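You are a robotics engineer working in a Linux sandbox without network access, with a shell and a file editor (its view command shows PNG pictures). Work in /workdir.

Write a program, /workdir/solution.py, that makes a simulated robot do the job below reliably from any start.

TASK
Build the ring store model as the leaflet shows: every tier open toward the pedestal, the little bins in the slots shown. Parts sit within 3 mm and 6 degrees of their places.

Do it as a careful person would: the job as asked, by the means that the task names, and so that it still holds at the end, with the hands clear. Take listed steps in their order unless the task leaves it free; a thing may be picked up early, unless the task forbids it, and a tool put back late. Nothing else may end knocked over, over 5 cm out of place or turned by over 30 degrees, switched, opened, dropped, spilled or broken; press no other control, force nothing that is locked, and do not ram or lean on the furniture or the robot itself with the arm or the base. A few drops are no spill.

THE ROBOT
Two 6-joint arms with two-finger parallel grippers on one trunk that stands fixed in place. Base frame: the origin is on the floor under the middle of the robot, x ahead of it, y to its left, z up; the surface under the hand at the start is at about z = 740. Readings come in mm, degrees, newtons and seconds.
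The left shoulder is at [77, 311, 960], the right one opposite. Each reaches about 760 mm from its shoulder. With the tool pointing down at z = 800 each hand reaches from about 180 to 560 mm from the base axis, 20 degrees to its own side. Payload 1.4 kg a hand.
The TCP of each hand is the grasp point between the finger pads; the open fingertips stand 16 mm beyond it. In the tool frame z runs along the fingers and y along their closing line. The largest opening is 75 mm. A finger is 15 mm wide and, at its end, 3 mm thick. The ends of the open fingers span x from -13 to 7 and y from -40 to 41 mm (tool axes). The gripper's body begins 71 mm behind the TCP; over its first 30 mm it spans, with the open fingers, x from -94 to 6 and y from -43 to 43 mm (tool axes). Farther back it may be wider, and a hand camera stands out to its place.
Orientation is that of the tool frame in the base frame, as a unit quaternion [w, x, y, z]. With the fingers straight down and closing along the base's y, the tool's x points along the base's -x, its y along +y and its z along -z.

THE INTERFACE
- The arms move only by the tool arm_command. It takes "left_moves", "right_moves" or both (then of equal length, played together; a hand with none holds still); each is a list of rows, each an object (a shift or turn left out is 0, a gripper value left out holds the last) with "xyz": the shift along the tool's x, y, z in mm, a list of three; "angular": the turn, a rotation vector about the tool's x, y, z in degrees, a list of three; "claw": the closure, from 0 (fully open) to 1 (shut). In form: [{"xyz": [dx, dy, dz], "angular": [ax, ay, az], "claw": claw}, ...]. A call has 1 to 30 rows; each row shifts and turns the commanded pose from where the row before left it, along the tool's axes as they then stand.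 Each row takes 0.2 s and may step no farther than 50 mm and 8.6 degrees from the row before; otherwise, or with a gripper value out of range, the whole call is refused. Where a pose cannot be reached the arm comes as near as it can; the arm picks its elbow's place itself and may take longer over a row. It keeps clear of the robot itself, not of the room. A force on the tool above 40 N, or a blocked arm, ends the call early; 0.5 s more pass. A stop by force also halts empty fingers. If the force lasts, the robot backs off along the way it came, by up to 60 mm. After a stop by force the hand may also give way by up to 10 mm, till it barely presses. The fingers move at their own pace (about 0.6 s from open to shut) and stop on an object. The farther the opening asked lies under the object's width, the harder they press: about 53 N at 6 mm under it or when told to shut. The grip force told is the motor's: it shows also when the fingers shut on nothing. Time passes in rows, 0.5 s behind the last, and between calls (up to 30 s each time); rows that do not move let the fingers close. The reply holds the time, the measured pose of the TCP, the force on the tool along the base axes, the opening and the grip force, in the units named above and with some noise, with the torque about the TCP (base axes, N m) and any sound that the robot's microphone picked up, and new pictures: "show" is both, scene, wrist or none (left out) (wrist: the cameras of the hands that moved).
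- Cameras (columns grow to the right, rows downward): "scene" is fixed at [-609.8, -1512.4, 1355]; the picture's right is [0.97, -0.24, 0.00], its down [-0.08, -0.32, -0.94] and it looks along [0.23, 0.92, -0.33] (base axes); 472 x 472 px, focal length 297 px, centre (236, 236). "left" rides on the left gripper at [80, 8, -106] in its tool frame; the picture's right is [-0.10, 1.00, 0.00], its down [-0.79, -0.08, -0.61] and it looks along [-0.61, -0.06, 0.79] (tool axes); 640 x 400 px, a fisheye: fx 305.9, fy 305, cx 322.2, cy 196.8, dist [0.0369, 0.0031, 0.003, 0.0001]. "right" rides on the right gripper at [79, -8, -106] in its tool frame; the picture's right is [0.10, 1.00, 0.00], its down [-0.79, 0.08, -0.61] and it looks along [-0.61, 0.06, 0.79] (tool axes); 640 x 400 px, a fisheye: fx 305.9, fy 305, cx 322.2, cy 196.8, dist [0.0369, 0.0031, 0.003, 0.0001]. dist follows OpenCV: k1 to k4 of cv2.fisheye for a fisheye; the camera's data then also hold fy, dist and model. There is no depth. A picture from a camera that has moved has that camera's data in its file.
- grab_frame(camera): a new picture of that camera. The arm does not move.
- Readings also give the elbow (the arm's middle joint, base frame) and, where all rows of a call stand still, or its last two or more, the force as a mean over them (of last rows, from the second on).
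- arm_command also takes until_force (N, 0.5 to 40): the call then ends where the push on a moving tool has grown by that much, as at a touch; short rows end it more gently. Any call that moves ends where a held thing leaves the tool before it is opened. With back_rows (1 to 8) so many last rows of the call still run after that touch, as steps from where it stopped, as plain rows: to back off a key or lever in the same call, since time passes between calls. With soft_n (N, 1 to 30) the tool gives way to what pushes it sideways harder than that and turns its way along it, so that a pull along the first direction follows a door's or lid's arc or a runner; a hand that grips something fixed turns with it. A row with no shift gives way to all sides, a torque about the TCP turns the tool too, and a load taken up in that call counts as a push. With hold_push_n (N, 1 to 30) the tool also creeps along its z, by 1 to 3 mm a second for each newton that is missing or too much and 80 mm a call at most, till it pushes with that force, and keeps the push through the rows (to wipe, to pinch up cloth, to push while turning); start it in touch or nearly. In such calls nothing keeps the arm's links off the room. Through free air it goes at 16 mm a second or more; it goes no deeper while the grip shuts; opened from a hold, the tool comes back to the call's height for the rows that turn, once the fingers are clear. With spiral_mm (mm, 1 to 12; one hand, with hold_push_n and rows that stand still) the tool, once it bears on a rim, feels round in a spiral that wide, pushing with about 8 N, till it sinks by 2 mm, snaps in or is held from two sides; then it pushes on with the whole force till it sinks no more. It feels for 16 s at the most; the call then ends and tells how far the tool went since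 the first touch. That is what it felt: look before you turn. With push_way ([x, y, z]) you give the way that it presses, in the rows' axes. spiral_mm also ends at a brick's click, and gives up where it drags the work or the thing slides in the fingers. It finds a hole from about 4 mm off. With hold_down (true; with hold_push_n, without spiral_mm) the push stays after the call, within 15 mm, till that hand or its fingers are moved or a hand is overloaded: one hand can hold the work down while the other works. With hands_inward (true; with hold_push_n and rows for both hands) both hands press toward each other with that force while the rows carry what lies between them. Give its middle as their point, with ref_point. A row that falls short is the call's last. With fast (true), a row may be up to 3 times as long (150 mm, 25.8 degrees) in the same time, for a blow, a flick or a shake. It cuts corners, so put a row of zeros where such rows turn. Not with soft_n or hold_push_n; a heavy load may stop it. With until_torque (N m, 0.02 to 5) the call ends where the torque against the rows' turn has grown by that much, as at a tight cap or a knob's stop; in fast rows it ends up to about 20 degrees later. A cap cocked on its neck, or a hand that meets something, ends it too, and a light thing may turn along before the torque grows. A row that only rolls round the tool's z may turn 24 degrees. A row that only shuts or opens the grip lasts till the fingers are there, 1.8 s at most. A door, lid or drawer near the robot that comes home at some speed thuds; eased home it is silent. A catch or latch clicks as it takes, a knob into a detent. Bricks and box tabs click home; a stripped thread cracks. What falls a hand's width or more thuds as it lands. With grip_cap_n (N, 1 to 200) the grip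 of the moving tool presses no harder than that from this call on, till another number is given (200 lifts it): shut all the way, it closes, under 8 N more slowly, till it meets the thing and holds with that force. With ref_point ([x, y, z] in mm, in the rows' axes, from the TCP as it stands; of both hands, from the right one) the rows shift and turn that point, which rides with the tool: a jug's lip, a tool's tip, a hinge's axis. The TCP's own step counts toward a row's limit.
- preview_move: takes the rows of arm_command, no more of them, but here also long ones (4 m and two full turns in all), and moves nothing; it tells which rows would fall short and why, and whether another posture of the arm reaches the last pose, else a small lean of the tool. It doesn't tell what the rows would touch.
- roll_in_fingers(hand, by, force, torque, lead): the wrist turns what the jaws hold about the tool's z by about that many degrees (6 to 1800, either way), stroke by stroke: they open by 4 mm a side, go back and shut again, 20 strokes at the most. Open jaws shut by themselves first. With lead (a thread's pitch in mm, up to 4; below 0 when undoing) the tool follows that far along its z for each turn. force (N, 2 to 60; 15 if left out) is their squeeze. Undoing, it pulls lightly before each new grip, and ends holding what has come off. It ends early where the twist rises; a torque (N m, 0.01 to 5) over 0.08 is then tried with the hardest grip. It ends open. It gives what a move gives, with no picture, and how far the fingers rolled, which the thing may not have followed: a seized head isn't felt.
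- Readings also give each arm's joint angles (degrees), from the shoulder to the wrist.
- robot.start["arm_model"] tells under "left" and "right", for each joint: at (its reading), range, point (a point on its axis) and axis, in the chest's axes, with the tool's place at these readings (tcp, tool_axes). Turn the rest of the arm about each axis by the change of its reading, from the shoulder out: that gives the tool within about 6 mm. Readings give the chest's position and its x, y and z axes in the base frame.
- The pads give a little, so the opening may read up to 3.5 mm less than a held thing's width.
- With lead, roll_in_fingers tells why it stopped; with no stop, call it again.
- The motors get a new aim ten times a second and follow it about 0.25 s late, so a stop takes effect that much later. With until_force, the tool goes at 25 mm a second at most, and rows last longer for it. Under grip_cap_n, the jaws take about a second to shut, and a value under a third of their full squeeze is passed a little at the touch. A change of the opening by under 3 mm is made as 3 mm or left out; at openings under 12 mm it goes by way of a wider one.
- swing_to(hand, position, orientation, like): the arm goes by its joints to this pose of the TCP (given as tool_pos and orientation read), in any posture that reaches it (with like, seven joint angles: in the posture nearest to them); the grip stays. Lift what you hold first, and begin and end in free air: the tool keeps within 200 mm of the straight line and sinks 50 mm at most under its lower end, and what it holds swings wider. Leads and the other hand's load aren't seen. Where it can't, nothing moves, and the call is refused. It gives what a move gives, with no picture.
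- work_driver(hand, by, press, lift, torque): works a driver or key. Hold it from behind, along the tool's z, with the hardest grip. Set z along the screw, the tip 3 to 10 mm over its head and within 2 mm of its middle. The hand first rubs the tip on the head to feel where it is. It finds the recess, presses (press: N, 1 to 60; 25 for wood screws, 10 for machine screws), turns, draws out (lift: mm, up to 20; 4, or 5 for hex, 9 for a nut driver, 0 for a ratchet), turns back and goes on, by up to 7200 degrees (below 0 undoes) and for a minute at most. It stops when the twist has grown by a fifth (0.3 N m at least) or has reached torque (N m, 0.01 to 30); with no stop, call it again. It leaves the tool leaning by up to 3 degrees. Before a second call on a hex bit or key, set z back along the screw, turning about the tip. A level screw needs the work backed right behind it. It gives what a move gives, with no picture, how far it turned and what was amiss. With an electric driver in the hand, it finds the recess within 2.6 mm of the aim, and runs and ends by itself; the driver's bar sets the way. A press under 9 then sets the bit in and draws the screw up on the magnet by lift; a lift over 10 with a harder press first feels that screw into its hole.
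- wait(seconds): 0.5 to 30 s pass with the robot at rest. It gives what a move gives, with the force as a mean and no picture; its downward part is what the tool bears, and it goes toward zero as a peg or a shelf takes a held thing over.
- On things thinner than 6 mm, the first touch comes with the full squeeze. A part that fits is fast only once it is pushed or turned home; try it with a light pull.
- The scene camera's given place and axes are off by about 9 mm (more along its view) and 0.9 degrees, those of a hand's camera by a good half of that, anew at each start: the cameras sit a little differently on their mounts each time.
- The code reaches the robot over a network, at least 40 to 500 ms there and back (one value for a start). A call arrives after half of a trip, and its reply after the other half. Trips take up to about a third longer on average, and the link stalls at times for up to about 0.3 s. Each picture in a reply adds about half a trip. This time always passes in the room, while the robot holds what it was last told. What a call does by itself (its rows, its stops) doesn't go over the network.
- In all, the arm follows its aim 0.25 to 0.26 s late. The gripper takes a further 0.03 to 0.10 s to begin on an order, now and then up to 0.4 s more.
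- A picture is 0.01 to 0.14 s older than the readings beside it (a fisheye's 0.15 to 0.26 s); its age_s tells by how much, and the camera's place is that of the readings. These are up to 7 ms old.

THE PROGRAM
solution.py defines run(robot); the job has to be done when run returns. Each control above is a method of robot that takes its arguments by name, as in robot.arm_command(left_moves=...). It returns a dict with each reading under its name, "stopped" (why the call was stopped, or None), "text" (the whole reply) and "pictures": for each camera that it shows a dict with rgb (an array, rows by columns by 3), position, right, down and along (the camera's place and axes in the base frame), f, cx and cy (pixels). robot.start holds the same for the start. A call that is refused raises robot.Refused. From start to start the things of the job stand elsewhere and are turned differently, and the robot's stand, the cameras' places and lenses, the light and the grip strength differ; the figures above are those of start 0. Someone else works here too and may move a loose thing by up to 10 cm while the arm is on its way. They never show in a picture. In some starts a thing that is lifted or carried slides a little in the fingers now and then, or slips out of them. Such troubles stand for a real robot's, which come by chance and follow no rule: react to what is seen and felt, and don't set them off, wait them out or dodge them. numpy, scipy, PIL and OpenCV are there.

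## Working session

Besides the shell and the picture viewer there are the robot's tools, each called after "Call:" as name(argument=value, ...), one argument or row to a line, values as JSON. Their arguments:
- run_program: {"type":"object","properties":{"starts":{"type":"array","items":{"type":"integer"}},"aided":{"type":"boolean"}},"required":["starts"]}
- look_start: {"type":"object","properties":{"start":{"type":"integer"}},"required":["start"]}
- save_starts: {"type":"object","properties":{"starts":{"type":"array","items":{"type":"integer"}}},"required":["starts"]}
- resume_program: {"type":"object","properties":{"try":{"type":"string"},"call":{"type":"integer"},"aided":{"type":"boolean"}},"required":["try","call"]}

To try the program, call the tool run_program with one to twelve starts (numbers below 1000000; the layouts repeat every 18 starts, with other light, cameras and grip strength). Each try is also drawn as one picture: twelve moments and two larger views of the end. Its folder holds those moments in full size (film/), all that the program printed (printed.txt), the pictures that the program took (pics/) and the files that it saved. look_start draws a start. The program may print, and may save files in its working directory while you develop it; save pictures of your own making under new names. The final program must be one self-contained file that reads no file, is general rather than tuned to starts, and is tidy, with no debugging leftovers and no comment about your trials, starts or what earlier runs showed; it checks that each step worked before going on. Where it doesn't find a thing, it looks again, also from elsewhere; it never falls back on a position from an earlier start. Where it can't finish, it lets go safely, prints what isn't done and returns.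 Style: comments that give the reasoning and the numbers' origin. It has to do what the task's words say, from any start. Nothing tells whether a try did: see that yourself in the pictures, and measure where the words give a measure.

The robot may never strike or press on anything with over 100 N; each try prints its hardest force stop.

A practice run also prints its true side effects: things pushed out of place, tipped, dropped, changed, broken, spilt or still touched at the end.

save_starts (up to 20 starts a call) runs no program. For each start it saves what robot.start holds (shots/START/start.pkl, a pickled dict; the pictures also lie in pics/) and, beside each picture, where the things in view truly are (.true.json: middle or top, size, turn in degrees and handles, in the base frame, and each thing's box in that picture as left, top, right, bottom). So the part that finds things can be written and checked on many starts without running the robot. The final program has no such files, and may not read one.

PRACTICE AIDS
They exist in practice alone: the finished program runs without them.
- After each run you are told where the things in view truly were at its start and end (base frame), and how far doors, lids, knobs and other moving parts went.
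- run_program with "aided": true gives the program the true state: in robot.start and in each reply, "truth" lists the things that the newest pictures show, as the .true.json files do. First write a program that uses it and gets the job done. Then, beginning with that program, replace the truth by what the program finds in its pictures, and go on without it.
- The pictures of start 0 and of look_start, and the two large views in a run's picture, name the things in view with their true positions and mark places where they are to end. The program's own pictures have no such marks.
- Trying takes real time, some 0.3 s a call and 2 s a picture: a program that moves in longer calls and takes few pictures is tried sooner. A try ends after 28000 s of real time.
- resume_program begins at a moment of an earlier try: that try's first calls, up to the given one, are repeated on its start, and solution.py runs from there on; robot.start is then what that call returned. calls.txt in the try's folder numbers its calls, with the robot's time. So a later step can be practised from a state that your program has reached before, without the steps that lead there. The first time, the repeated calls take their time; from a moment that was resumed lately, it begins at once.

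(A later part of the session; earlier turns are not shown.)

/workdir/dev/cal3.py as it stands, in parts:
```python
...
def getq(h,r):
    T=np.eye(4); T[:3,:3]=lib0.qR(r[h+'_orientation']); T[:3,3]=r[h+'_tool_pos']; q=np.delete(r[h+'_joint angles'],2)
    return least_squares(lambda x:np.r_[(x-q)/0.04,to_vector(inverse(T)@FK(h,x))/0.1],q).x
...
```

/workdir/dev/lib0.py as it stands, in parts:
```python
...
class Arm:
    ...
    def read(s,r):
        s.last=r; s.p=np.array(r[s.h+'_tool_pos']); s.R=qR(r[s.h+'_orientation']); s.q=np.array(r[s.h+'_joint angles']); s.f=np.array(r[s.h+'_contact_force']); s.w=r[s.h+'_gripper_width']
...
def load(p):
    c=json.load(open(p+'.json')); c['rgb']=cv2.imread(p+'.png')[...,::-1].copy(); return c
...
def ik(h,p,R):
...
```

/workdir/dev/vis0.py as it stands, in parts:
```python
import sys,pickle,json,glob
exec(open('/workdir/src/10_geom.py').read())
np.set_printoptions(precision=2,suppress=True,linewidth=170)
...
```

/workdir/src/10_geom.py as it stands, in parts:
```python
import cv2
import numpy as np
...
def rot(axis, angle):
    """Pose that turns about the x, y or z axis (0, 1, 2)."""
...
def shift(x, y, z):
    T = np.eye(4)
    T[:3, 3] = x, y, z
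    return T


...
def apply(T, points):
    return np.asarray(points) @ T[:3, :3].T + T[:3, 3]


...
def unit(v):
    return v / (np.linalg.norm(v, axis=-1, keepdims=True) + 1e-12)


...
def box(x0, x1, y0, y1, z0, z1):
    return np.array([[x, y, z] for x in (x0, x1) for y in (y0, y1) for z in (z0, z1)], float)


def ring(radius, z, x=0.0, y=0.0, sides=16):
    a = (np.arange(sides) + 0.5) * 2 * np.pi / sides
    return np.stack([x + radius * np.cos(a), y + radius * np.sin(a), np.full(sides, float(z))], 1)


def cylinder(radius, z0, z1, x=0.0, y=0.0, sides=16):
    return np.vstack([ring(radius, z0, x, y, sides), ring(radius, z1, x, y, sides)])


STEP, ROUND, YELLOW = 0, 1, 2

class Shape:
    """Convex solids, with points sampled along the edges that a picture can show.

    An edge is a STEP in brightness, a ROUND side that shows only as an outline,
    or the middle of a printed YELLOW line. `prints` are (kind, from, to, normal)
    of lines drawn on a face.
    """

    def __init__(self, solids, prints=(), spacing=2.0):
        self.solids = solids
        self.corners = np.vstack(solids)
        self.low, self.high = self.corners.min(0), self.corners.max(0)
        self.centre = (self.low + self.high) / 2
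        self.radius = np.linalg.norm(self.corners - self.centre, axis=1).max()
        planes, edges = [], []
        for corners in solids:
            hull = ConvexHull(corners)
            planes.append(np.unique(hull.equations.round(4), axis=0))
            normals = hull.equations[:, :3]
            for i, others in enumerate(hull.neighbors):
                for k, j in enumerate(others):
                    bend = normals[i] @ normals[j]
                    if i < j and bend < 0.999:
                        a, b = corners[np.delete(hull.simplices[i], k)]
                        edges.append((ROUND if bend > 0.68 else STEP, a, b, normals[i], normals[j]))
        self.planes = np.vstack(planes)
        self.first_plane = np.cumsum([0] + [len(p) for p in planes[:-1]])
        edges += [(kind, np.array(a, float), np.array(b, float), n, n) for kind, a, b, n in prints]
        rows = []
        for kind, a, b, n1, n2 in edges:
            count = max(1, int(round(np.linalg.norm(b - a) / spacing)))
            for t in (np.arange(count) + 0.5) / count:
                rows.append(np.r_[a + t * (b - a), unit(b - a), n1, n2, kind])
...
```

View /workdir/pics/a.png

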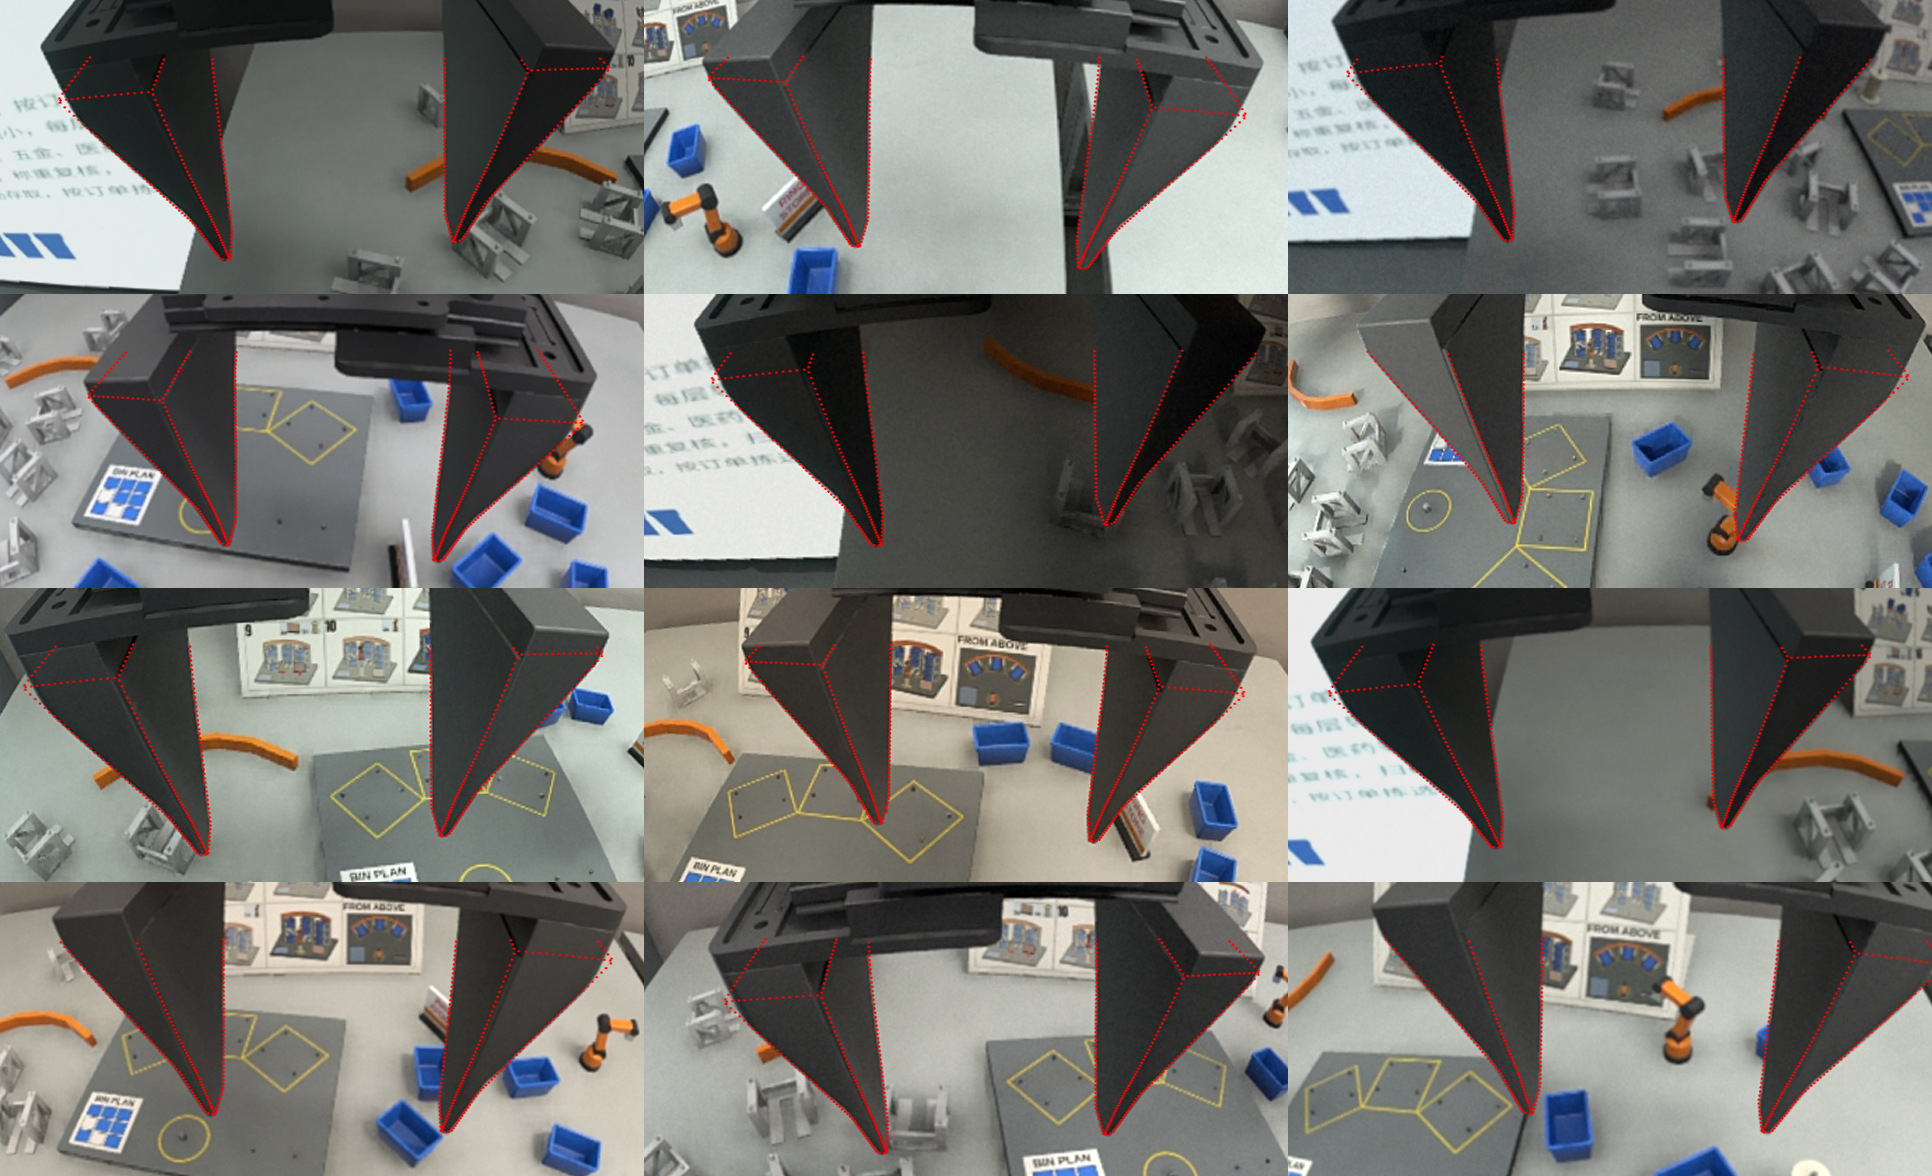

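```bash
cd /workdir; sed -n 1,60p dev/fitparts.py
python - <<'E'
import pickle
st=pickle.load(open('/workdir/shots/3/start.pkl','rb'))
print({k:(v if k not in('pictures','arm_model','text') else '..') for k,v in st.items()})
print({k:v for k,v in st['pictures']['left'].items() if k!='rgb'})
L=pickle.load(open('/workdir/dev/log7.pkl','rb')); print(L[3]['r'])
E
cat shots/3/pics/*left.true.json | head -c 900
```

```text
exec(open('/workdir/dev/cal3.py').read())
def rrect(a,b,c,z): return np.array([[sx*x,sy*y,z] for sx in(-1,1) for sy in(-1,1) for x,y in((a,b-c),(a-c,b))],float)
def bbin(p):
    S=[]
    for s in (-1,1):
        m=np.array([s,1,1.]); n=np.array([1,s,1.])
        S.append(np.array([[x,k*y,z] for k in(-1,1) for x,y,z in ((p['a0'],p['b0'],0),(p['a0']-1.5,p['b0'],0),(p['a1'],p['b1'],p['h']-p['rh']),(p['ai'],p['b1'],p['h']-p['rh']))])*m)
        S.append(np.array([[k*x,y,z] for k in(-1,1) for x,y,z in ((p['a0'],p['b0'],0),(p['a0'],p['b0']-1.5,0),(p['a1'],p['b1'],p['h']-p['rh']),(p['a1'],p['bi'],p['h']-p['rh']))])*n)
        S.append(box(p['ai'],p['a2'],-p['b2']+1,p['b2']-1,p['h']-p['rh'],p['h'])*m); S.append(box(-p['a2']+1,p['a2']-1,p['bi'],p['b2'],p['h']-p['rh'],p['h'])*n)
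    S.append(box(-p['a0'],p['a0'],-p['b0'],p['b0'],0,p['fl']))
    return Shape(S,(),1.5)
def bped(p): return Shape([cylinder(p['r0'],0,p['h0'],sides=24),cylinder(p['r1'],p['h0'],p['h1'],sides=24),cylinder(p['r2'],p['h1'],p['h2'],sides=24),cylinder(p['r3'],p['h2'],p['h3'],sides=12)],(),2)
def bsign(p):
    pr=[(STEP,[-p['w'],s*p['t'],z],[p['w'],s*p['t'],z],np.array([0,s,0.])) for s in(-1,1) for z in(p['o0'],p['o1'])]
    return Shape([box(-p['fw'],p['fw'],-p['fd'],p['fd'],0,p['fh']),box(-p['w'],p['w'],-p['t'],p['t'],p['fh'],p['h'])],pr,1.5)
def roller(r,w,y,z): return cylinder(r,-w,w,y,z)[:,[2,0,1]]
def link(w,d,a,b):
    a=np.array(a);b=np.array(b);t=unit(b-a);n=np.array([-t[1],t[0]])
    return np.array([[x,*(e+k*d*n)] for x in(-w,w) for e in(a,b) for k in(-1,1)])
def barm(p):
    s,e,w=(p['sy'],p['sz']),(p['ey'],p['ez']),(p['wy'],p['wz'])
    return Shape([cylinder(p['r0'],0,p['h0']),cylinder(p['r1'],p['h0'],p['h1']),roller(p['sr'],p['sw'],*s),link(p['uw'],p['ud'],s,e),roller(p['er'],p['ew'],*e),link(p['fw'],p['fd'],e,w),roller(p['wr'],p['ww'],*w),box(-p['gw'],p['gw'],p['gy0'],p['gy1'],p['gz'],p['wz'])],(),2)
def bbeam(p):
    a=np.linspace(-p['a'],p['a'],int(p['n'])+1)*RAD
    return Shape([np.array([[r*np.sin(t),r*np.cos(t)-165,z] for t in a[i:i+2] for r in(p['r0'],p['r1']) for z in(0,p['h'])]) for i in range(len(a)-1)],(),2.5)
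P=dict(bin=(bbin,dict(a0=14,b0=22.5,a1=16.3,b1=25.8,a2=17.5,b2=27,ai=14.8,bi=24.3,h=30,rh=2.5,fl=1.5),(295,-347,83),('b2','h')),
 ped=(bped,dict(r0=20,h0=3,r1=10.5,h1=44,r2=15.5,h2=48,r3=3,h3=55),(380,-497,0),('r0',)),
 sign=(bsign,dict(fw=29,fd=7,fh=6,w=28,t=2,h=48,o0=11,o1=18),(472,-277,0),()),
 arm=(barm,dict(r0=15,h0=5,r1=12.5,h1=17,sy=0,sz=22,sr=8,sw=10,ey=-12,ez=68,er=8,ew=11,uw=7,ud=6,fw=7,fd=5,wy=28,wz=76,wr=6,ww=9,gw=8,gy0=24,gy1=32,gz=62),(272,-204,0),()))
if __name__=='__main__':
    log=loadlog('dev/log8.pkl'); mask=dark_mask([e['pic'] for e in log if e['h']=='right' and e['tag']!='grip']); ims=[]; out={}
    A=[e for e in log if e['tag']=='arm']; rays=[upview(e['pic'],np.array([268,-206,780.]),52,290)[2] for e in A]
    f=lambda L:trian([rays[i](u,v) for i,u,v in L])
    print('elbow',f([(1,76,207),(2,48,110),(3,55,135),(4,45,90)]),'wrist',f([(0,180,75),(1,170,125),(2,165,80),(3,170,90),(4,146,146),(5,140,80)]),'base',f([(2,98,245),(3,107,240),(5,105,192),(6,133,195)]))
    A=[e for e in log if e['tag']=='sign']; rays=[upview(e['pic'],np.array([475,-296,765.]),52,290)[2] for e in A]
    print('sign',f([(0,162,90),(1,148,95),(2,175,80),(3,178,75),(4,173,112)]),f([(1,3,215),(2,24,60),(3,130,35),(4,35,5)]))
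    A=[e for e in log if e['tag']=='ped']; rays=[upview(e['pic'],np.array([382,-500,770.]),52,290)[2] for e in A]
    print('ped',f([(0,136,68),(1,137,91),(2,162,66),(3,182,68),(4,200,160)]))
    B=loadlog('dev/log7.pkl'); mosaic([cv2.resize(e['pic'].rgb[::-1,::-1,::-1][120:],None,fx=1.3,fy=1.3) for e in B if e['tag']=='beam'][:4],2)
{'stopped': None, 'text': '..', 't': 0.0, 'left_tool_pos': [310.6, 128.7, 994.8], 'left_orientation': [0.003, 0.003, 1.0, 0.003], 'left_contact_force': [-0.2, 0.3, 0.4], 'left_ft_torque': [0.0, -0.01, -0.03], 'left_gripper_width': 75.1, 'left_finger_force': 0.0, 'left_joint angles': [30.4, 15.1, 0.0, 84.0, 80.8, 90.4, 30.1], 'left_elbow': [137.1, 254.9, 1215.0], 'right_tool_pos': [353.0, -171.8, 956.2], 'right_orientation': [-0.003, -0.005, 1.0, 0.004], 'right_contact_force': [0.1, -0.3, 0.9], 'right_ft_torque': [-0.01, 0.02, 0.0], 'right_gripper_width': 75.1, 'right_finger_force': 0.0, 'right_joint angles': [20.6, 19.8, 0.0, 86.7, 73.6, 89.4, 20.1], 'right_elbow': [162.0, -261.0, 1207.9], 'chest position': [-0.0, 0.0, 960.1], 'chest axes': [[1.0, -0.0002, 0.0], [0.0002, 1.0, 0.0], [0.0, 0.0, 1.0]], 'pictures': '..', 'arm_model': '..'}
{'position': array([ 230.9,  137. , 1100.6]), 'right': array([0.1024, 0.9947, 0.0059]), 'down': array([ 0.7832, -0.0842,  0.6161]), 'along': array([ 0.6133, -0.0584, -0.7877]), 'f': 305.9, 'cx': 322.2, 'cy': 196.8, 'fy': 305.0, 'dist': array([0.0369, 0.0031, 0.003 , 0.0001]), 'model': 'fisheye', 'age_s': 0.195}
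{'stopped': None, 'text': "t: 18.6\nleft_tool_pos: [515.8, 281.7, 819.3]\nleft_orientation: [0.309, -0.005, 0.951, -0.006]\nleft_contact_force: [6.5, -0.2, -2.7]\nleft_mean force: [6.41, -0.19, -1.81]\nleft_ft_torque: [-0.01, 0.1, -0.1]\nleft_gripper_width: 75.1\nleft_finger_force: 0.1\nleft_joint angles: [2.4, 29.1, 0.0, 111.5, 3.4, 90.9, 2.7]\nleft_elbow: [208.0, 294.1, 1191.2]\nright_tool_pos: [280.4, -380.0, 979.9]\nright_orientation: [0.083, 0.005, 0.997, -0.003]\nright_contact_force: [2.6, -0.4, 2.6]\nright_mean force: [2.55, -0.32, 2.02]\nright_ft_torque: [0.0, 0.04, -0.11]\nright_gripper_width: 75.1\nright_finger_force: 0.0\nright_joint angles: [-18.5, -7.6, 0.0, 110.7, 67.7, 87.4, -17.7]\nright_elbow: [46.1, -295.0, 1222.2]\nleft joints allow a turn about the tool's z of: [120.0, -110.0]\nchest position: [-0.0, 0.0, 960.1]\nchest axes: [[1.0, 0.0, 0.0], [0.0, 1.0, 0.0], [0.0, 0.0, 1.0]]", 't': 18.6, 'left_tool_pos': [515.8, 281.7, 819.3], 'left_orientation': [0.309, -0.005, 0.951, -0.006], 'left_contact_force': [6.5, -0.2, -2.7], 'left_mean force': [6.41, -0.19, -1.81], 'left_ft_torque': [-0.01, 0.1, -0.1], 'left_gripper_width': 75.1, 'left_finger_force': 0.1, 'left_joint angles': [2.4, 29.1, 0.0, 111.5, 3.4, 90.9, 2.7], 'left_elbow': [208.0, 294.1, 1191.2], 'right_tool_pos': [280.4, -380.0, 979.9], 'right_orientation': [0.083, 0.005, 0.997, -0.003], 'right_contact_force': [2.6, -0.4, 2.6], 'right_mean force': [2.55, -0.32, 2.02], 'right_ft_torque': [0.0, 0.04, -0.11], 'right_gripper_width': 75.1, 'right_finger_force': 0.0, 'right_joint angles': [-18.5, -7.6, 0.0, 110.7, 67.7, 87.4, -17.7], 'right_elbow': [46.1, -295.0, 1222.2], "left joints allow a turn about the tool's z of": [120.0, -110.0], 'chest position': [-0.0, 0.0, 960.1], 'chest axes': [[1.0, 0.0, 0.0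], [0.0, 1.0, 0.0], [0.0, 0.0, 1.0]]}
{"time_s": 0.0, "things": [{"name": "model base", "centre": [445.0, -10.0, 751.0], "size": [280.0, 220.0, 22.0], "yaw": -90.0, "tilt": 0, "foot_top_z": [740.0, 762.0], "box": [111, 76, 337, 239]}, {"name": "rack tier", "centre": [274.0, 192.0, 762.0], "size": [58.0, 56.0, 44.0], "yaw": -3.0, "tilt": 0, "foot_top_z": [740.0, 784.0], "box": [345, -11, 412, 53]}, {"name": "rack tier", "centre": [277.0, 62.0, 762.0], "size": [58.0, 56.0, 44.0], "yaw": -81.0, "tilt": 0, "foot_top_z": [740.0, 784.0], "box": [212, 6, 289, 77]}, {"name": "rack tier", "centre": [289.0, 434.0, 762.0], "size": [58.0, 56.0, 44.0], "yaw": 105.0, "tilt": 0, "foot_top_z": [740.0, 784.0], "box": [522, -3, 599, 73]}, {"name": "model bin", "centre": [275.0, -49.0, 755.0], "size": [35.0, 54.0, 30.0], "yaw": 60.0, "tilt": 0, "foot_top_z": [740.0, 770.0], "box": [136, 26, 184, 90]}, {"name": "model bin", "centre": [598.0, -2
```

```bash
cd /workdir; cat > dev/fric.py <<'E'
exec(open('/workdir/dev/cal3.py').read())
for f in ('log6','log8'):
  log=pickle.load(open(f'dev/{f}.pkl','rb'))
  for h in ('left','right'):
    E=[e for e in log if e['h']==h]
    Q=np.array([getq(h,e['r']) for e in E]); C=np.array([lib0.ik(h,e['cp'],e['cR']) for e in E]); D=np.diff(Q,axis=0); L=(C-Q)[1:]
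    print(f,h,len(E))
    for j in range(6):
        a=L[D[:,j]>2,j]; b=L[D[:,j]<-2,j]
        print(' j',j,'+ %.2f sd %.2f n %d'%(a.mean(),a.std(),len(a)),' - %.2f sd %.2f n %d'%(b.mean(),b.std(),len(b)))
    if f=='log6' and h=='left':
        for e,q,c in zip(E,Q,C):
            if e['tag']!='pose': print(e['tag'],'%.1f'%e['r']['t'],q,c-q)
E
python dev/fric.py 2>&1 | cut -c1-150 | head -130
```

```text
/workdir/dev/fric.py:10: RuntimeWarning: Mean of empty slice.
  print(' j',j,'+ %.2f sd %.2f n %d'%(a.mean(),a.std(),len(a)),' - %.2f sd %.2f n %d'%(b.mean(),b.std(),len(b)))
numpy/_core/_methods.py:144: RuntimeWarning: invalid va
  ret = ret.dtype.type(ret / rcount)
numpy/_core/_methods.py:222: RuntimeWarning: Degrees of
  ret = _var(a, axis=axis, dtype=dtype, out=out, ddof=ddof,
numpy/_core/_methods.py:180: RuntimeWarning: invalid va
  arrmean = um.true_divide(arrmean, div, out=arrmean,
numpy/_core/_methods.py:214: RuntimeWarning: invalid va
  ret = ret.dtype.type(ret / rcount)
log6 left 82
 j 0 + 0.33 sd 0.13 n 9  - -0.23 sd 0.18 n 11
 j 1 + 0.76 sd 0.75 n 11  - -1.31 sd 0.23 n 6
 j 2 + 0.55 sd 0.72 n 7  - -0.57 sd 0.71 n 12
 j 3 + 0.35 sd 0.50 n 12  - -0.65 sd 0.76 n 9
 j 4 + 0.60 sd 0.23 n 10  - -0.43 sd 0.12 n 10
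 j 5 + 0.64 sd 0.15 n 10  - -0.68 sd 0.12 n 12
step0 85.7 [35.07 45.03 69.6  50.99 95.7  23.6 ] [-0.48  1.16 -0.87  0.39  0.48  0.25]
step0 87.3 [34.91 45.55 68.62 51.49 95.7  23.59] [-0.46  1.07 -0.63  0.21  0.45  0.12]
step0 88.9 [34.66 45.84 68.11 51.69 95.72 23.5 ] [-0.35  1.21 -0.89  0.32  0.4   0.08]
step0 90.4 [34.62 46.37 67.09 52.1  95.69 23.5 ] [-0.45  1.11 -0.65  0.24  0.39 -0.05]
step0 92.0 [34.48 46.6  66.71 52.21 95.7  23.51] [-0.43  1.33 -1.06  0.46  0.35 -0.19]
step0 93.6 [34.43 47.21 65.52 52.81 95.69 23.5 ] [-0.52  1.16 -0.68  0.2   0.34 -0.32]
step0 95.2 [34.42 47.25 65.42 52.89 95.69 23.5 ] [-0.38  0.67  0.23 -0.21  0.36 -0.19]
step0 96.7 [34.43 47.21 65.89 52.88 95.69 23.51] [-0.25  0.28  0.55 -0.54  0.39 -0.06]
step0 98.3 [34.43 47.23 66.39 52.87 95.69 23.51] [-0.11 -0.18  0.82 -0.86  0.43  0.06]
step0 99.9 [34.49 47.23 67.02 52.81 95.7  23.51] [-0.04 -0.61  0.96 -1.12  0.45  0.2 ]
step0 101.4 [34.54 47.22 67.92 52.41 95.73 23.58] [ 0.04 -1.03  0.82 -1.03  0.45  0.26]
step0 103.0 [34.63 47.18 68.7  52.01 95.7  23.59] [ 0.09 -1.41  0.78 -0.94  0.51  0.39]
step0 104.6 [34.69 47.17 68.99 52.   95.71 23.58] [ 0.17 -1.81  1.23 -1.23  0.53  0.53]
step0 106.2 [34.74 46.65 70.31 51.38 95.72 23.71] [ 0.26 -1.71  0.63 -0.9   0.56  0.54]
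step0 107.7 [34.78 46.33 70.84 51.23 95.71 23.8 ] [ 0.36 -1.79  0.81 -1.04  0.61  0.59]
step0 109.3 [34.82 45.92 71.58 50.87 95.7  23.9 ] [ 0.46 -1.79  0.77 -0.97  0.65  0.63]
step0 110.9 [34.82 45.92 71.59 50.88 95.7  23.9 ] [ 0.32 -1.39  0.06 -0.7   0.62  0.49]
step0 112.5 [34.79 45.92 71.58 50.88 95.71 23.89] [ 0.21 -0.98 -0.65 -0.4   0.57  0.36]
step0 114.1 [34.69 45.92 71.08 50.87 95.7  23.89] [ 0.17 -0.56 -0.86 -0.1   0.55  0.22]
step0 115.7 [34.62 45.95 70.29 50.86 95.69 23.89] [ 0.1  -0.18 -0.81  0.21  0.52  0.09]
step1 117.3 [34.56 45.93 70.27 50.85 95.71 23.79] [-0.03 -0.46 -0.26 -0.03  0.46 -0.01]
step1 119.1 [34.47 45.9  70.27 50.86 95.71 23.79] [-0.15 -0.72  0.26 -0.29  0.41 -0.21]
step1 120.9 [34.42 45.88 70.27 50.87 95.7  23.79] [-0.29 -0.99  0.77 -0.54  0.38 -0.4 ]
step1 122.7 [34.31 45.88 70.31 50.83 95.71 23.79] [-0.39 -1.28  1.23 -0.73  0.32 -0.59]
step1 124.5 [33.99 45.86 71.21 50.78 95.71 23.6 ] [-0.27 -1.55  0.83 -0.92  0.27 -0.6 ]
step1 126.3 [33.74 45.8  71.4  50.8  95.7  23.41] [-0.23 -1.77  1.14 -1.17  0.23 -0.61]
step1 128.1 [33.76 45.8  71.41 50.8  95.72 23.41] [-0.05 -1.48  0.64 -0.94  0.25 -0.41]
step1 129.9 [33.82 45.83 71.41 50.79 95.7  23.4 ] [ 0.1  -1.23  0.14 -0.69  0.32 -0.21]
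step1 131.8 [33.95 45.8  71.38 50.78 95.72 23.4 ] [ 0.17 -0.91 -0.34 -0.44  0.36 -0.01]
step1 133.6 [34.06 45.79 71.37 50.78 95.72 23.5 ] [ 0.26 -0.61 -0.85 -0.2   0.4   0.08]
step1 135.4 [34.11 45.79 70.76 50.76 95.79 23.51] [ 0.41 -0.32 -0.76  0.06  0.38  0.27]
step1 137.2 [34.3  45.79 70.37 50.77 95.8  23.51] [ 0.42 -0.02 -0.89  0.3   0.42  0.46]
step1 139.0 [34.49 45.82 69.32 51.22 95.8  23.6 ] [ 0.43  0.25 -0.38  0.11  0.46  0.57]
step1 140.8 [34.64 45.81 69.31 51.21 95.79 23.71] [ 0.48  0.56 -0.91  0.38  0.52  0.65]
step1 142.6 [34.9  45.84 68.61 51.5  95.79 23.9 ] [ 0.41  0.84 -0.76  0.35  0.56  0.66]
step1 144.4 [35.1  45.87 68.21 51.72 95.79 24.2 ] [ 0.41  1.13 -0.91  0.39  0.61  0.55]
step1 146.2 [35.09 45.87 68.2  51.72 95.79 24.2 ] [ 0.22  0.82 -0.35  0.12  0.56  0.36]
step1 148.1 [35.03 45.87 68.19 51.71 95.78 24.1 ] [ 0.09  0.5   0.21 -0.12  0.53  0.26]
step1 149.9 [34.93 45.9  68.18 51.68 95.78 24.11] [-0.01  0.17  0.77 -0.35  0.48  0.06]
step1 151.7 [34.88 45.84 68.57 51.81 95.81 24.1 ] [-0.16 -0.07  0.91 -0.73  0.41 -0.12]
step2 153.5 [34.85 45.83 68.58 51.82 95.79 24.1 ] [-0.12 -0.17  0.62 -0.36  0.43 -0.12]
step2 155.1 [34.84 45.81 68.61 51.81 95.79 24.1 ] [-0.12 -0.24  0.3   0.03  0.42 -0.12]
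step2 156.6 [34.82 45.79 68.62 51.83 95.8  24.09] [-0.1  -0.32 -0.    0.4   0.42 -0.12]
step2 158.2 [34.78 45.81 68.59 52.29 95.81 24.09] [-0.05 -0.44 -0.27  0.33  0.41 -0.11]
step2 159.8 [34.78 45.77 68.6  52.73 95.81 24.09] [-0.06 -0.49 -0.58  0.29  0.41 -0.12]
step2 161.4 [34.8  45.78 68.57 53.08 95.8  24.1 ] [-0.08 -0.59 -0.86  0.33  0.41 -0.13]
step2 162.9 [34.8  45.82 68.51 53.1  95.8  24.1 ] [-0.08 -0.53 -0.49 -0.08  0.42 -0.13]
step2 164.5 [34.81 45.82 68.5  53.08 95.8  24.1 ] [-0.08 -0.45 -0.17 -0.46  0.42 -0.13]
step2 166.1 [34.82 45.82 68.49 53.07 95.78 24.11] [-0.1  -0.35  0.13 -0.84  0.43 -0.13]
step2 167.7 [34.81 45.82 68.48 52.77 95.79 24.09] [-0.09 -0.26  0.44 -0.92  0.43 -0.11]
step2 169.2 [34.81 45.82 68.5  52.39 95.8  24.1 ] [-0.09 -0.15  0.7  -0.93  0.41 -0.12]
step2 170.8 [34.77 45.83 68.62 52.   95.81 24.08] [-0.04 -0.06  0.86 -0.93  0.4  -0.11]
step2 172.4 [34.79 45.84 68.81 51.79 95.79 24.09] [-0.07  0.04  0.95 -1.1   0.42 -0.12]
step2 173.9 [34.8  45.87 68.99 51.51 95.8  24.09] [-0.08  0.12  1.04 -1.2   0.42 -0.12]
step2 175.5 [34.8  45.87 69.19 51.01 95.8  24.11] [-0.08  0.23  1.1  -1.08  0.42 -0.13]
step2 177.1 [34.81 45.87 69.59 50.61 95.79 24.11] [-0.08  0.34  0.97 -1.05  0.42 -0.13]
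step2 178.7 [34.82 45.88 69.87 50.59 95.79 24.1 ] [-0.1   0.22  0.42 -0.65  0.42 -0.12]
step2 180.2 [34.8  45.87 69.88 50.6  95.79 24.09] [-0.08  0.11  0.15 -0.29  0.42 -0.12]
step2 181.8 [34.8  45.86 69.89 50.61 95.8  24.09] [-0.07  0.02 -0.13  0.08  0.42 -0.11]
step2 183.4 [34.78 45.84 69.89 50.62 95.8  24.1 ] [-0.06 -0.08 -0.41  0.45  0.42 -0.13]
log6 right 22
 j 0 + 0.13 sd 0.19 n 9  - -0.08 sd 0.13 n 7
 j 1 + 1.13 sd 0.82 n 11  - -0.76 sd 0.91 n 8
 j 2 + 0.09 sd 0.88 n 9  - -1.32 sd 0.68 n 11
 j 3 + 0.75 sd 0.42 n 12  - -0.26 sd 0.73 n 9
 j 4 + 0.86 sd 0.23 n 11  - -0.43 sd 0.45 n 10
 j 5 + 0.61 sd 0.16 n 10  - -0.56 sd 0.12 n 10
log8 left 10
 j 0 + 0.31 sd 0.12 n 4  - -0.20 sd 0.10 n 4
 j 1 + 1.07 sd 0.09 n 4  - -1.08 sd 0.13 n 4
 j 2 + 0.56 sd 0.15 n 4  - -0.76 sd 0.16 n 4
 j 3 + 0.62 sd 0.11 n 3  - -0.53 sd 0.60 n 6
 j 4 + 0.74 sd 0.13 n 4  - -0.47 sd 0.11 n 4
 j 5 + 0.80 sd 0.17 n 9  - nan sd nan n 0
log8 right 30
 j 0 + 0.26 sd 0.15 n 13  - -0.07 sd 0.21 n 13
 j 1 + 0.78 sd 0.53 n 11  - -0.08 sd 0.88 n 13
 j 2 + -0.12 sd 0.65 n 12  - -0.65 sd 0.57 n 12
 j 3 + 0.75 sd 0.22 n 13  - -0.19 sd 0.51 n 12
 j 4 + 0.71 sd 0.16 n 12  - -0.52 sd 0.14 n 14
 j 5 + 0.61 sd 0.15 n 5  - -0.50 sd 0.26 n 21
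```

```bash
cd /workdir; python - <<'E'
s=open('src/10_geom.py').read()
s=s.replace("STEP, ROUND, YELLOW = 0, 1, 2","STEP, ROUND, YELLOW, BLUE = range(4)")
s=s.replace('''    An edge is a STEP in brightness, a ROUND side that shows only as an outline,
    or the middle of a printed YELLOW line. `prints` are (kind, from, to, normal)
    of lines drawn on a face.
    """

    def __init__(self, solids, prints=(), spacing=2.0):''','''    An edge is a STEP in brightness, a ROUND side that shows only as an outline,
    the middle of a printed YELLOW line, or the outline of a BLUE thing.
    `prints` are (kind, from, to, normal) of lines drawn on a face.
    """

    def __init__(self, solids, prints=(), spacing=2.0, blue=False):''')
s=s.replace('''                        edges.append((ROUND if bend > 0.68 else STEP, a, b, normals[i], normals[j]))''','''                        kind = BLUE if blue else ROUND if bend > 0.68 else STEP
                        edges.append((kind, a, b, normals[i], normals[j]))''')
open('src/10_geom.py','w').write(s)
E
cat > src/20_models.py <<'E'


# ---------------------------------------------------------------------------
# The kit. All sizes were measured from close-up pictures of the parts.
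# Each part's origin is the middle of its underside; +y is its back.
# ---------------------------------------------------------------------------

TABLE_Z = 740.0
PLATE = 12.0                    # thickness of the base plate; its origin is on its top face
RING = shift(0, -72, 0)         # centre of the ring, where the pedestal stands
TOWER_ANGLES = (35, 0, -35)     # left, middle and right tower as seen from the pedestal
TOWER_RADIUS = 147.1
TIER_HEIGHT = 39.0
STUDS = [(x, y) for x in (-24.5, 24.5) for y in (-17.6, 17.6)]
BIN_IN_TIER = shift(0, -7.5, 2.5)
SIGN_PLACE = shift(91.65, -75.3, 0)
STICKER = (-127.5, -61.1, -100.2, -33.8)    # the BIN PLAN: left, right, bottom, top
UP = np.array([0.0, 0.0, 1.0])


def tower_place(tower, level):
    return RING @ rot(2, TOWER_ANGLES[tower]) @ shift(0, TOWER_RADIUS, level * TIER_HEIGHT)


def loop(kind, corners, trim=0.0):
    """Printed lines round a polygon on a face that looks up."""
    pairs = zip(np.roll(corners, 1, axis=0), corners)
    return [(kind, a + trim * (b - a), b + trim * (a - b), UP) for a, b in pairs]


def base_shape():
    solids = [box(-140, 140, -110, 110, -PLATE, 0), apply(RING, cylinder(3, 0, 8, sides=12))]
    solids += [apply(SIGN_PLACE, cylinder(2, 0, 4.5, x, sides=12)) for x in (-20, 20)]
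    prints = loop(YELLOW, apply(RING, ring(25.2, 0, sides=48)))
    for tower in range(3):
        T = tower_place(tower, 0)
        solids += [apply(T, cylinder(2, 0, 4.5, x, y, 12)) for x, y in STUDS]
        footprint = [[-33.1, -39.7, 0], [33.1, -39.7, 0], [33.1, 26.5, 0], [-33.1, 26.5, 0]]
        prints += loop(YELLOW, apply(T, footprint), 0.05)
    x0, x1, y0, y1 = STICKER
    prints += loop(STEP, np.array([[x0, y0, 0.4], [x1, y0, 0.4], [x1, y1, 0.4], [x0, y1, 0.4]]))
    return Shape(solids, prints, 3.0)


def tier_shape():
    top = TIER_HEIGHT
    solids = [box(-20, 20, 18.2, 22.1, 15.8, 23.6), box(-20, 20, 18.1, 22.1, 0, 2.5)]
    for x, y in STUDS:
        solids.append(box(x - 4.5, x + 4.5, y - 4.5, y + 4.5, 0, top))
        solids.append(np.vstack([cylinder(2.05, top, top + 3.5, x, y, 10), ring(1.1, top + 5.1, x, y, 10)]))
    for side in (-1, 1):
        brace = [[24.5 + i * 1.2, y, z + k * 2.6] for i in (-1, 1) for k in (-1, 1)
                 for y, z in ((-13.1, 7.8), (13.1, 33.5))]
        for solid in (box(20.2, 28.8, -13.1, 13.1, top - 4.8, top), box(20.3, 28.7, -13.1, 13.1, 0, 4.2),
                      np.array(brace), box(7.2, 20, -33.9, 18.1, 0, 2.5)):
            solids.append(solid * [side, 1, 1])
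    return Shape(solids, spacing=1.8)


def bin_shape():
    def rounded(a, b, z):
        return [[i * x, k * y, z] for i in (-1, 1) for k in (-1, 1) for x, y in ((a, b - 1), (a - 1, b))]
    return Shape([np.array(rounded(13.7, 22.4, 0) + rounded(16.3, 25.8, 27.5)),
                  np.array(rounded(17.5, 27, 27.5) + rounded(17.5, 27, 30))], spacing=1.5, blue=True)


def beam_shape():
    """Three straight pieces over the towers' backs, and two that join them."""
    def end(angle, x):
        return apply(shift(0, -164.7, 0) @ rot(2, angle), [[x, r, z] for r in (160.2, 169.2) for z in (0, 18)])
    ends = [end(angle, x) for angle in TOWER_ANGLES for x in (-29.1, 29.1)]
    return Shape([np.vstack(pair) for pair in zip(ends, ends[1:])], spacing=2.5)


def sign_shape():
    stripe = [(STEP, [-29.5, side * 2.4, z], [29.5, side * 2.4, z], np.array([0.0, side, 0.0]))
              for side in (-1, 1) for z in (10.6, 18.2)]
    return Shape([box(-29.6, 29.6, -8.9, 8.9, 0, 6.6), box(-29.6, 29.6, -2.4, 2.4, 6.6, 48.2)], stripe, 1.5)


def pedestal_shape():
    steps = ((20, 0, 2.5), (10.8, 2.5, 44.4), (15.6, 44.4, 48.4))
    return Shape([cylinder(*step, sides=24) for step in steps] + [cylinder(2.9, 48.4, 55, sides=12)])


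def figure_shape():
    """The little model arm; it reaches out along +y."""
    def roller(radius, half_width, at):
        return cylinder(radius, -half_width, half_width, *at)[:, [2, 0, 1]]

    def link(half_width, half_depth, a, b):
        across = half_depth * unit(b - a)[::-1] * [-1, 1]
        return np.array([[x, *(e + k * across)] for x in (-half_width, half_width) for e in (a, b) for k in (-1, 1)])

    shoulder, elbow, wrist = np.array([[2, 25.5], [-11.9, 66.8], [23.7, 75.1]])
    return Shape([cylinder(14.8, 0, 7.4), cylinder(12.4, 7.4, 21), roller(8.8, 8.8, shoulder),
                  link(7, 4.8, shoulder, elbow), roller(7.9, 8.9, elbow), link(6.7, 3.5, elbow, wrist),
                  roller(5.4, 8.9, wrist), box(-7.6, 7.6, 18.9, 28.3, 60.5, 75)])


SHAPES = {"base": base_shape(), "tier": tier_shape(), "bin": bin_shape(), "beam": beam_shape(),
          "sign": sign_shape(), "pedestal": pedestal_shape(), "figure": figure_shape()}

# A finger in the tool frame, in cuts from its tip up: z, camera-side x, far x, thickness.
FINGER_CUTS = np.array([[16, 5, -7.2, 3.4], [-5, 5.7, -23.7, 6.3], [-30, 8.6, -39, 12.9], [-58, 11, -70, 22.6]])


@lru_cache(maxsize=64)
def finger_shape(opening):
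    cuts = [np.array([[near, 0, z], [near - 1, thick, z], [far, 0, z], [far, thick / 2, z]])
            for z, near, far, thick in FINGER_CUTS]
    return Shape([(np.vstack(pair) + [0, opening / 2, 0]) * [1, side, 1]
                  for side in (-1, 1) for pair in zip(cuts, cuts[1:])], spacing=1.5)
E
sed -i 's/^import cv2$/from functools import lru_cache\n\nimport cv2/' src/10_geom.py
cat > dev/noise.py <<'E'
exec(open('/workdir/dev/vis0.py').read())
for n in range(18):
    st=pickle.load(open(f'shots/{n}/start.pkl','rb')); o=[]
    for h in ('left','right'):
        im=cv2.GaussianBlur(st['pictures'][h]['rgb'][:150,100:540].astype(np.float32),(0,0),.6); im=cv2.blur(im,(1,3)); d=np.sqrt((np.diff(im,axis=1)**2).mean(2))
        o.append('med %.0f grain %.2f p95 %.1f'%(np.median(im),np.median(d),np.percentile(d,95)))
    print(n,o)
E
python dev/noise.py
```

```text
0 ['med 113 grain 0.45 p95 5.8', 'med 170 grain 0.66 p95 8.3']
1 ['med 58 grain 0.68 p95 2.9', 'med 150 grain 0.53 p95 6.9']
2 ['med 53 grain 0.61 p95 3.1', 'med 124 grain 1.08 p95 10.2']
3 ['med 131 grain 0.90 p95 11.0', 'med 173 grain 0.82 p95 13.3']
4 ['med 120 grain 0.53 p95 8.4', 'med 148 grain 0.53 p95 6.1']
5 ['med 135 grain 1.13 p95 14.4', 'med 155 grain 0.76 p95 10.5']
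6 ['med 104 grain 0.54 p95 4.9', 'med 173 grain 0.61 p95 10.1']
7 ['med 116 grain 1.09 p95 9.8', 'med 128 grain 1.13 p95 7.2']
8 ['med 169 grain 0.69 p95 11.2', 'med 177 grain 0.90 p95 10.8']
9 ['med 117 grain 0.69 p95 8.0', 'med 162 grain 1.01 p95 8.2']
10 ['med 97 grain 1.04 p95 5.0', 'med 147 grain 1.18 p95 7.8']
11 ['med 79 grain 0.88 p95 3.4', 'med 119 grain 0.60 p95 4.4']
12 ['med 79 grain 1.08 p95 4.8', 'med 162 grain 0.56 p95 9.5']
13 ['med 190 grain 1.19 p95 12.3', 'med 165 grain 0.52 p95 10.3']
14 ['med 184 grain 1.40 p95 17.0', 'med 142 grain 0.71 p95 11.8']
15 ['med 138 grain 0.87 p95 11.9', 'med 157 grain 0.57 p95 8.9']
16 ['med 156 grain 0.89 p95 7.9', 'med 206 grain 0.74 p95 14.5']
17 ['med 89 grain 0.49 p95 4.9', 'med 140 grain 0.51 p95 11.4']
```

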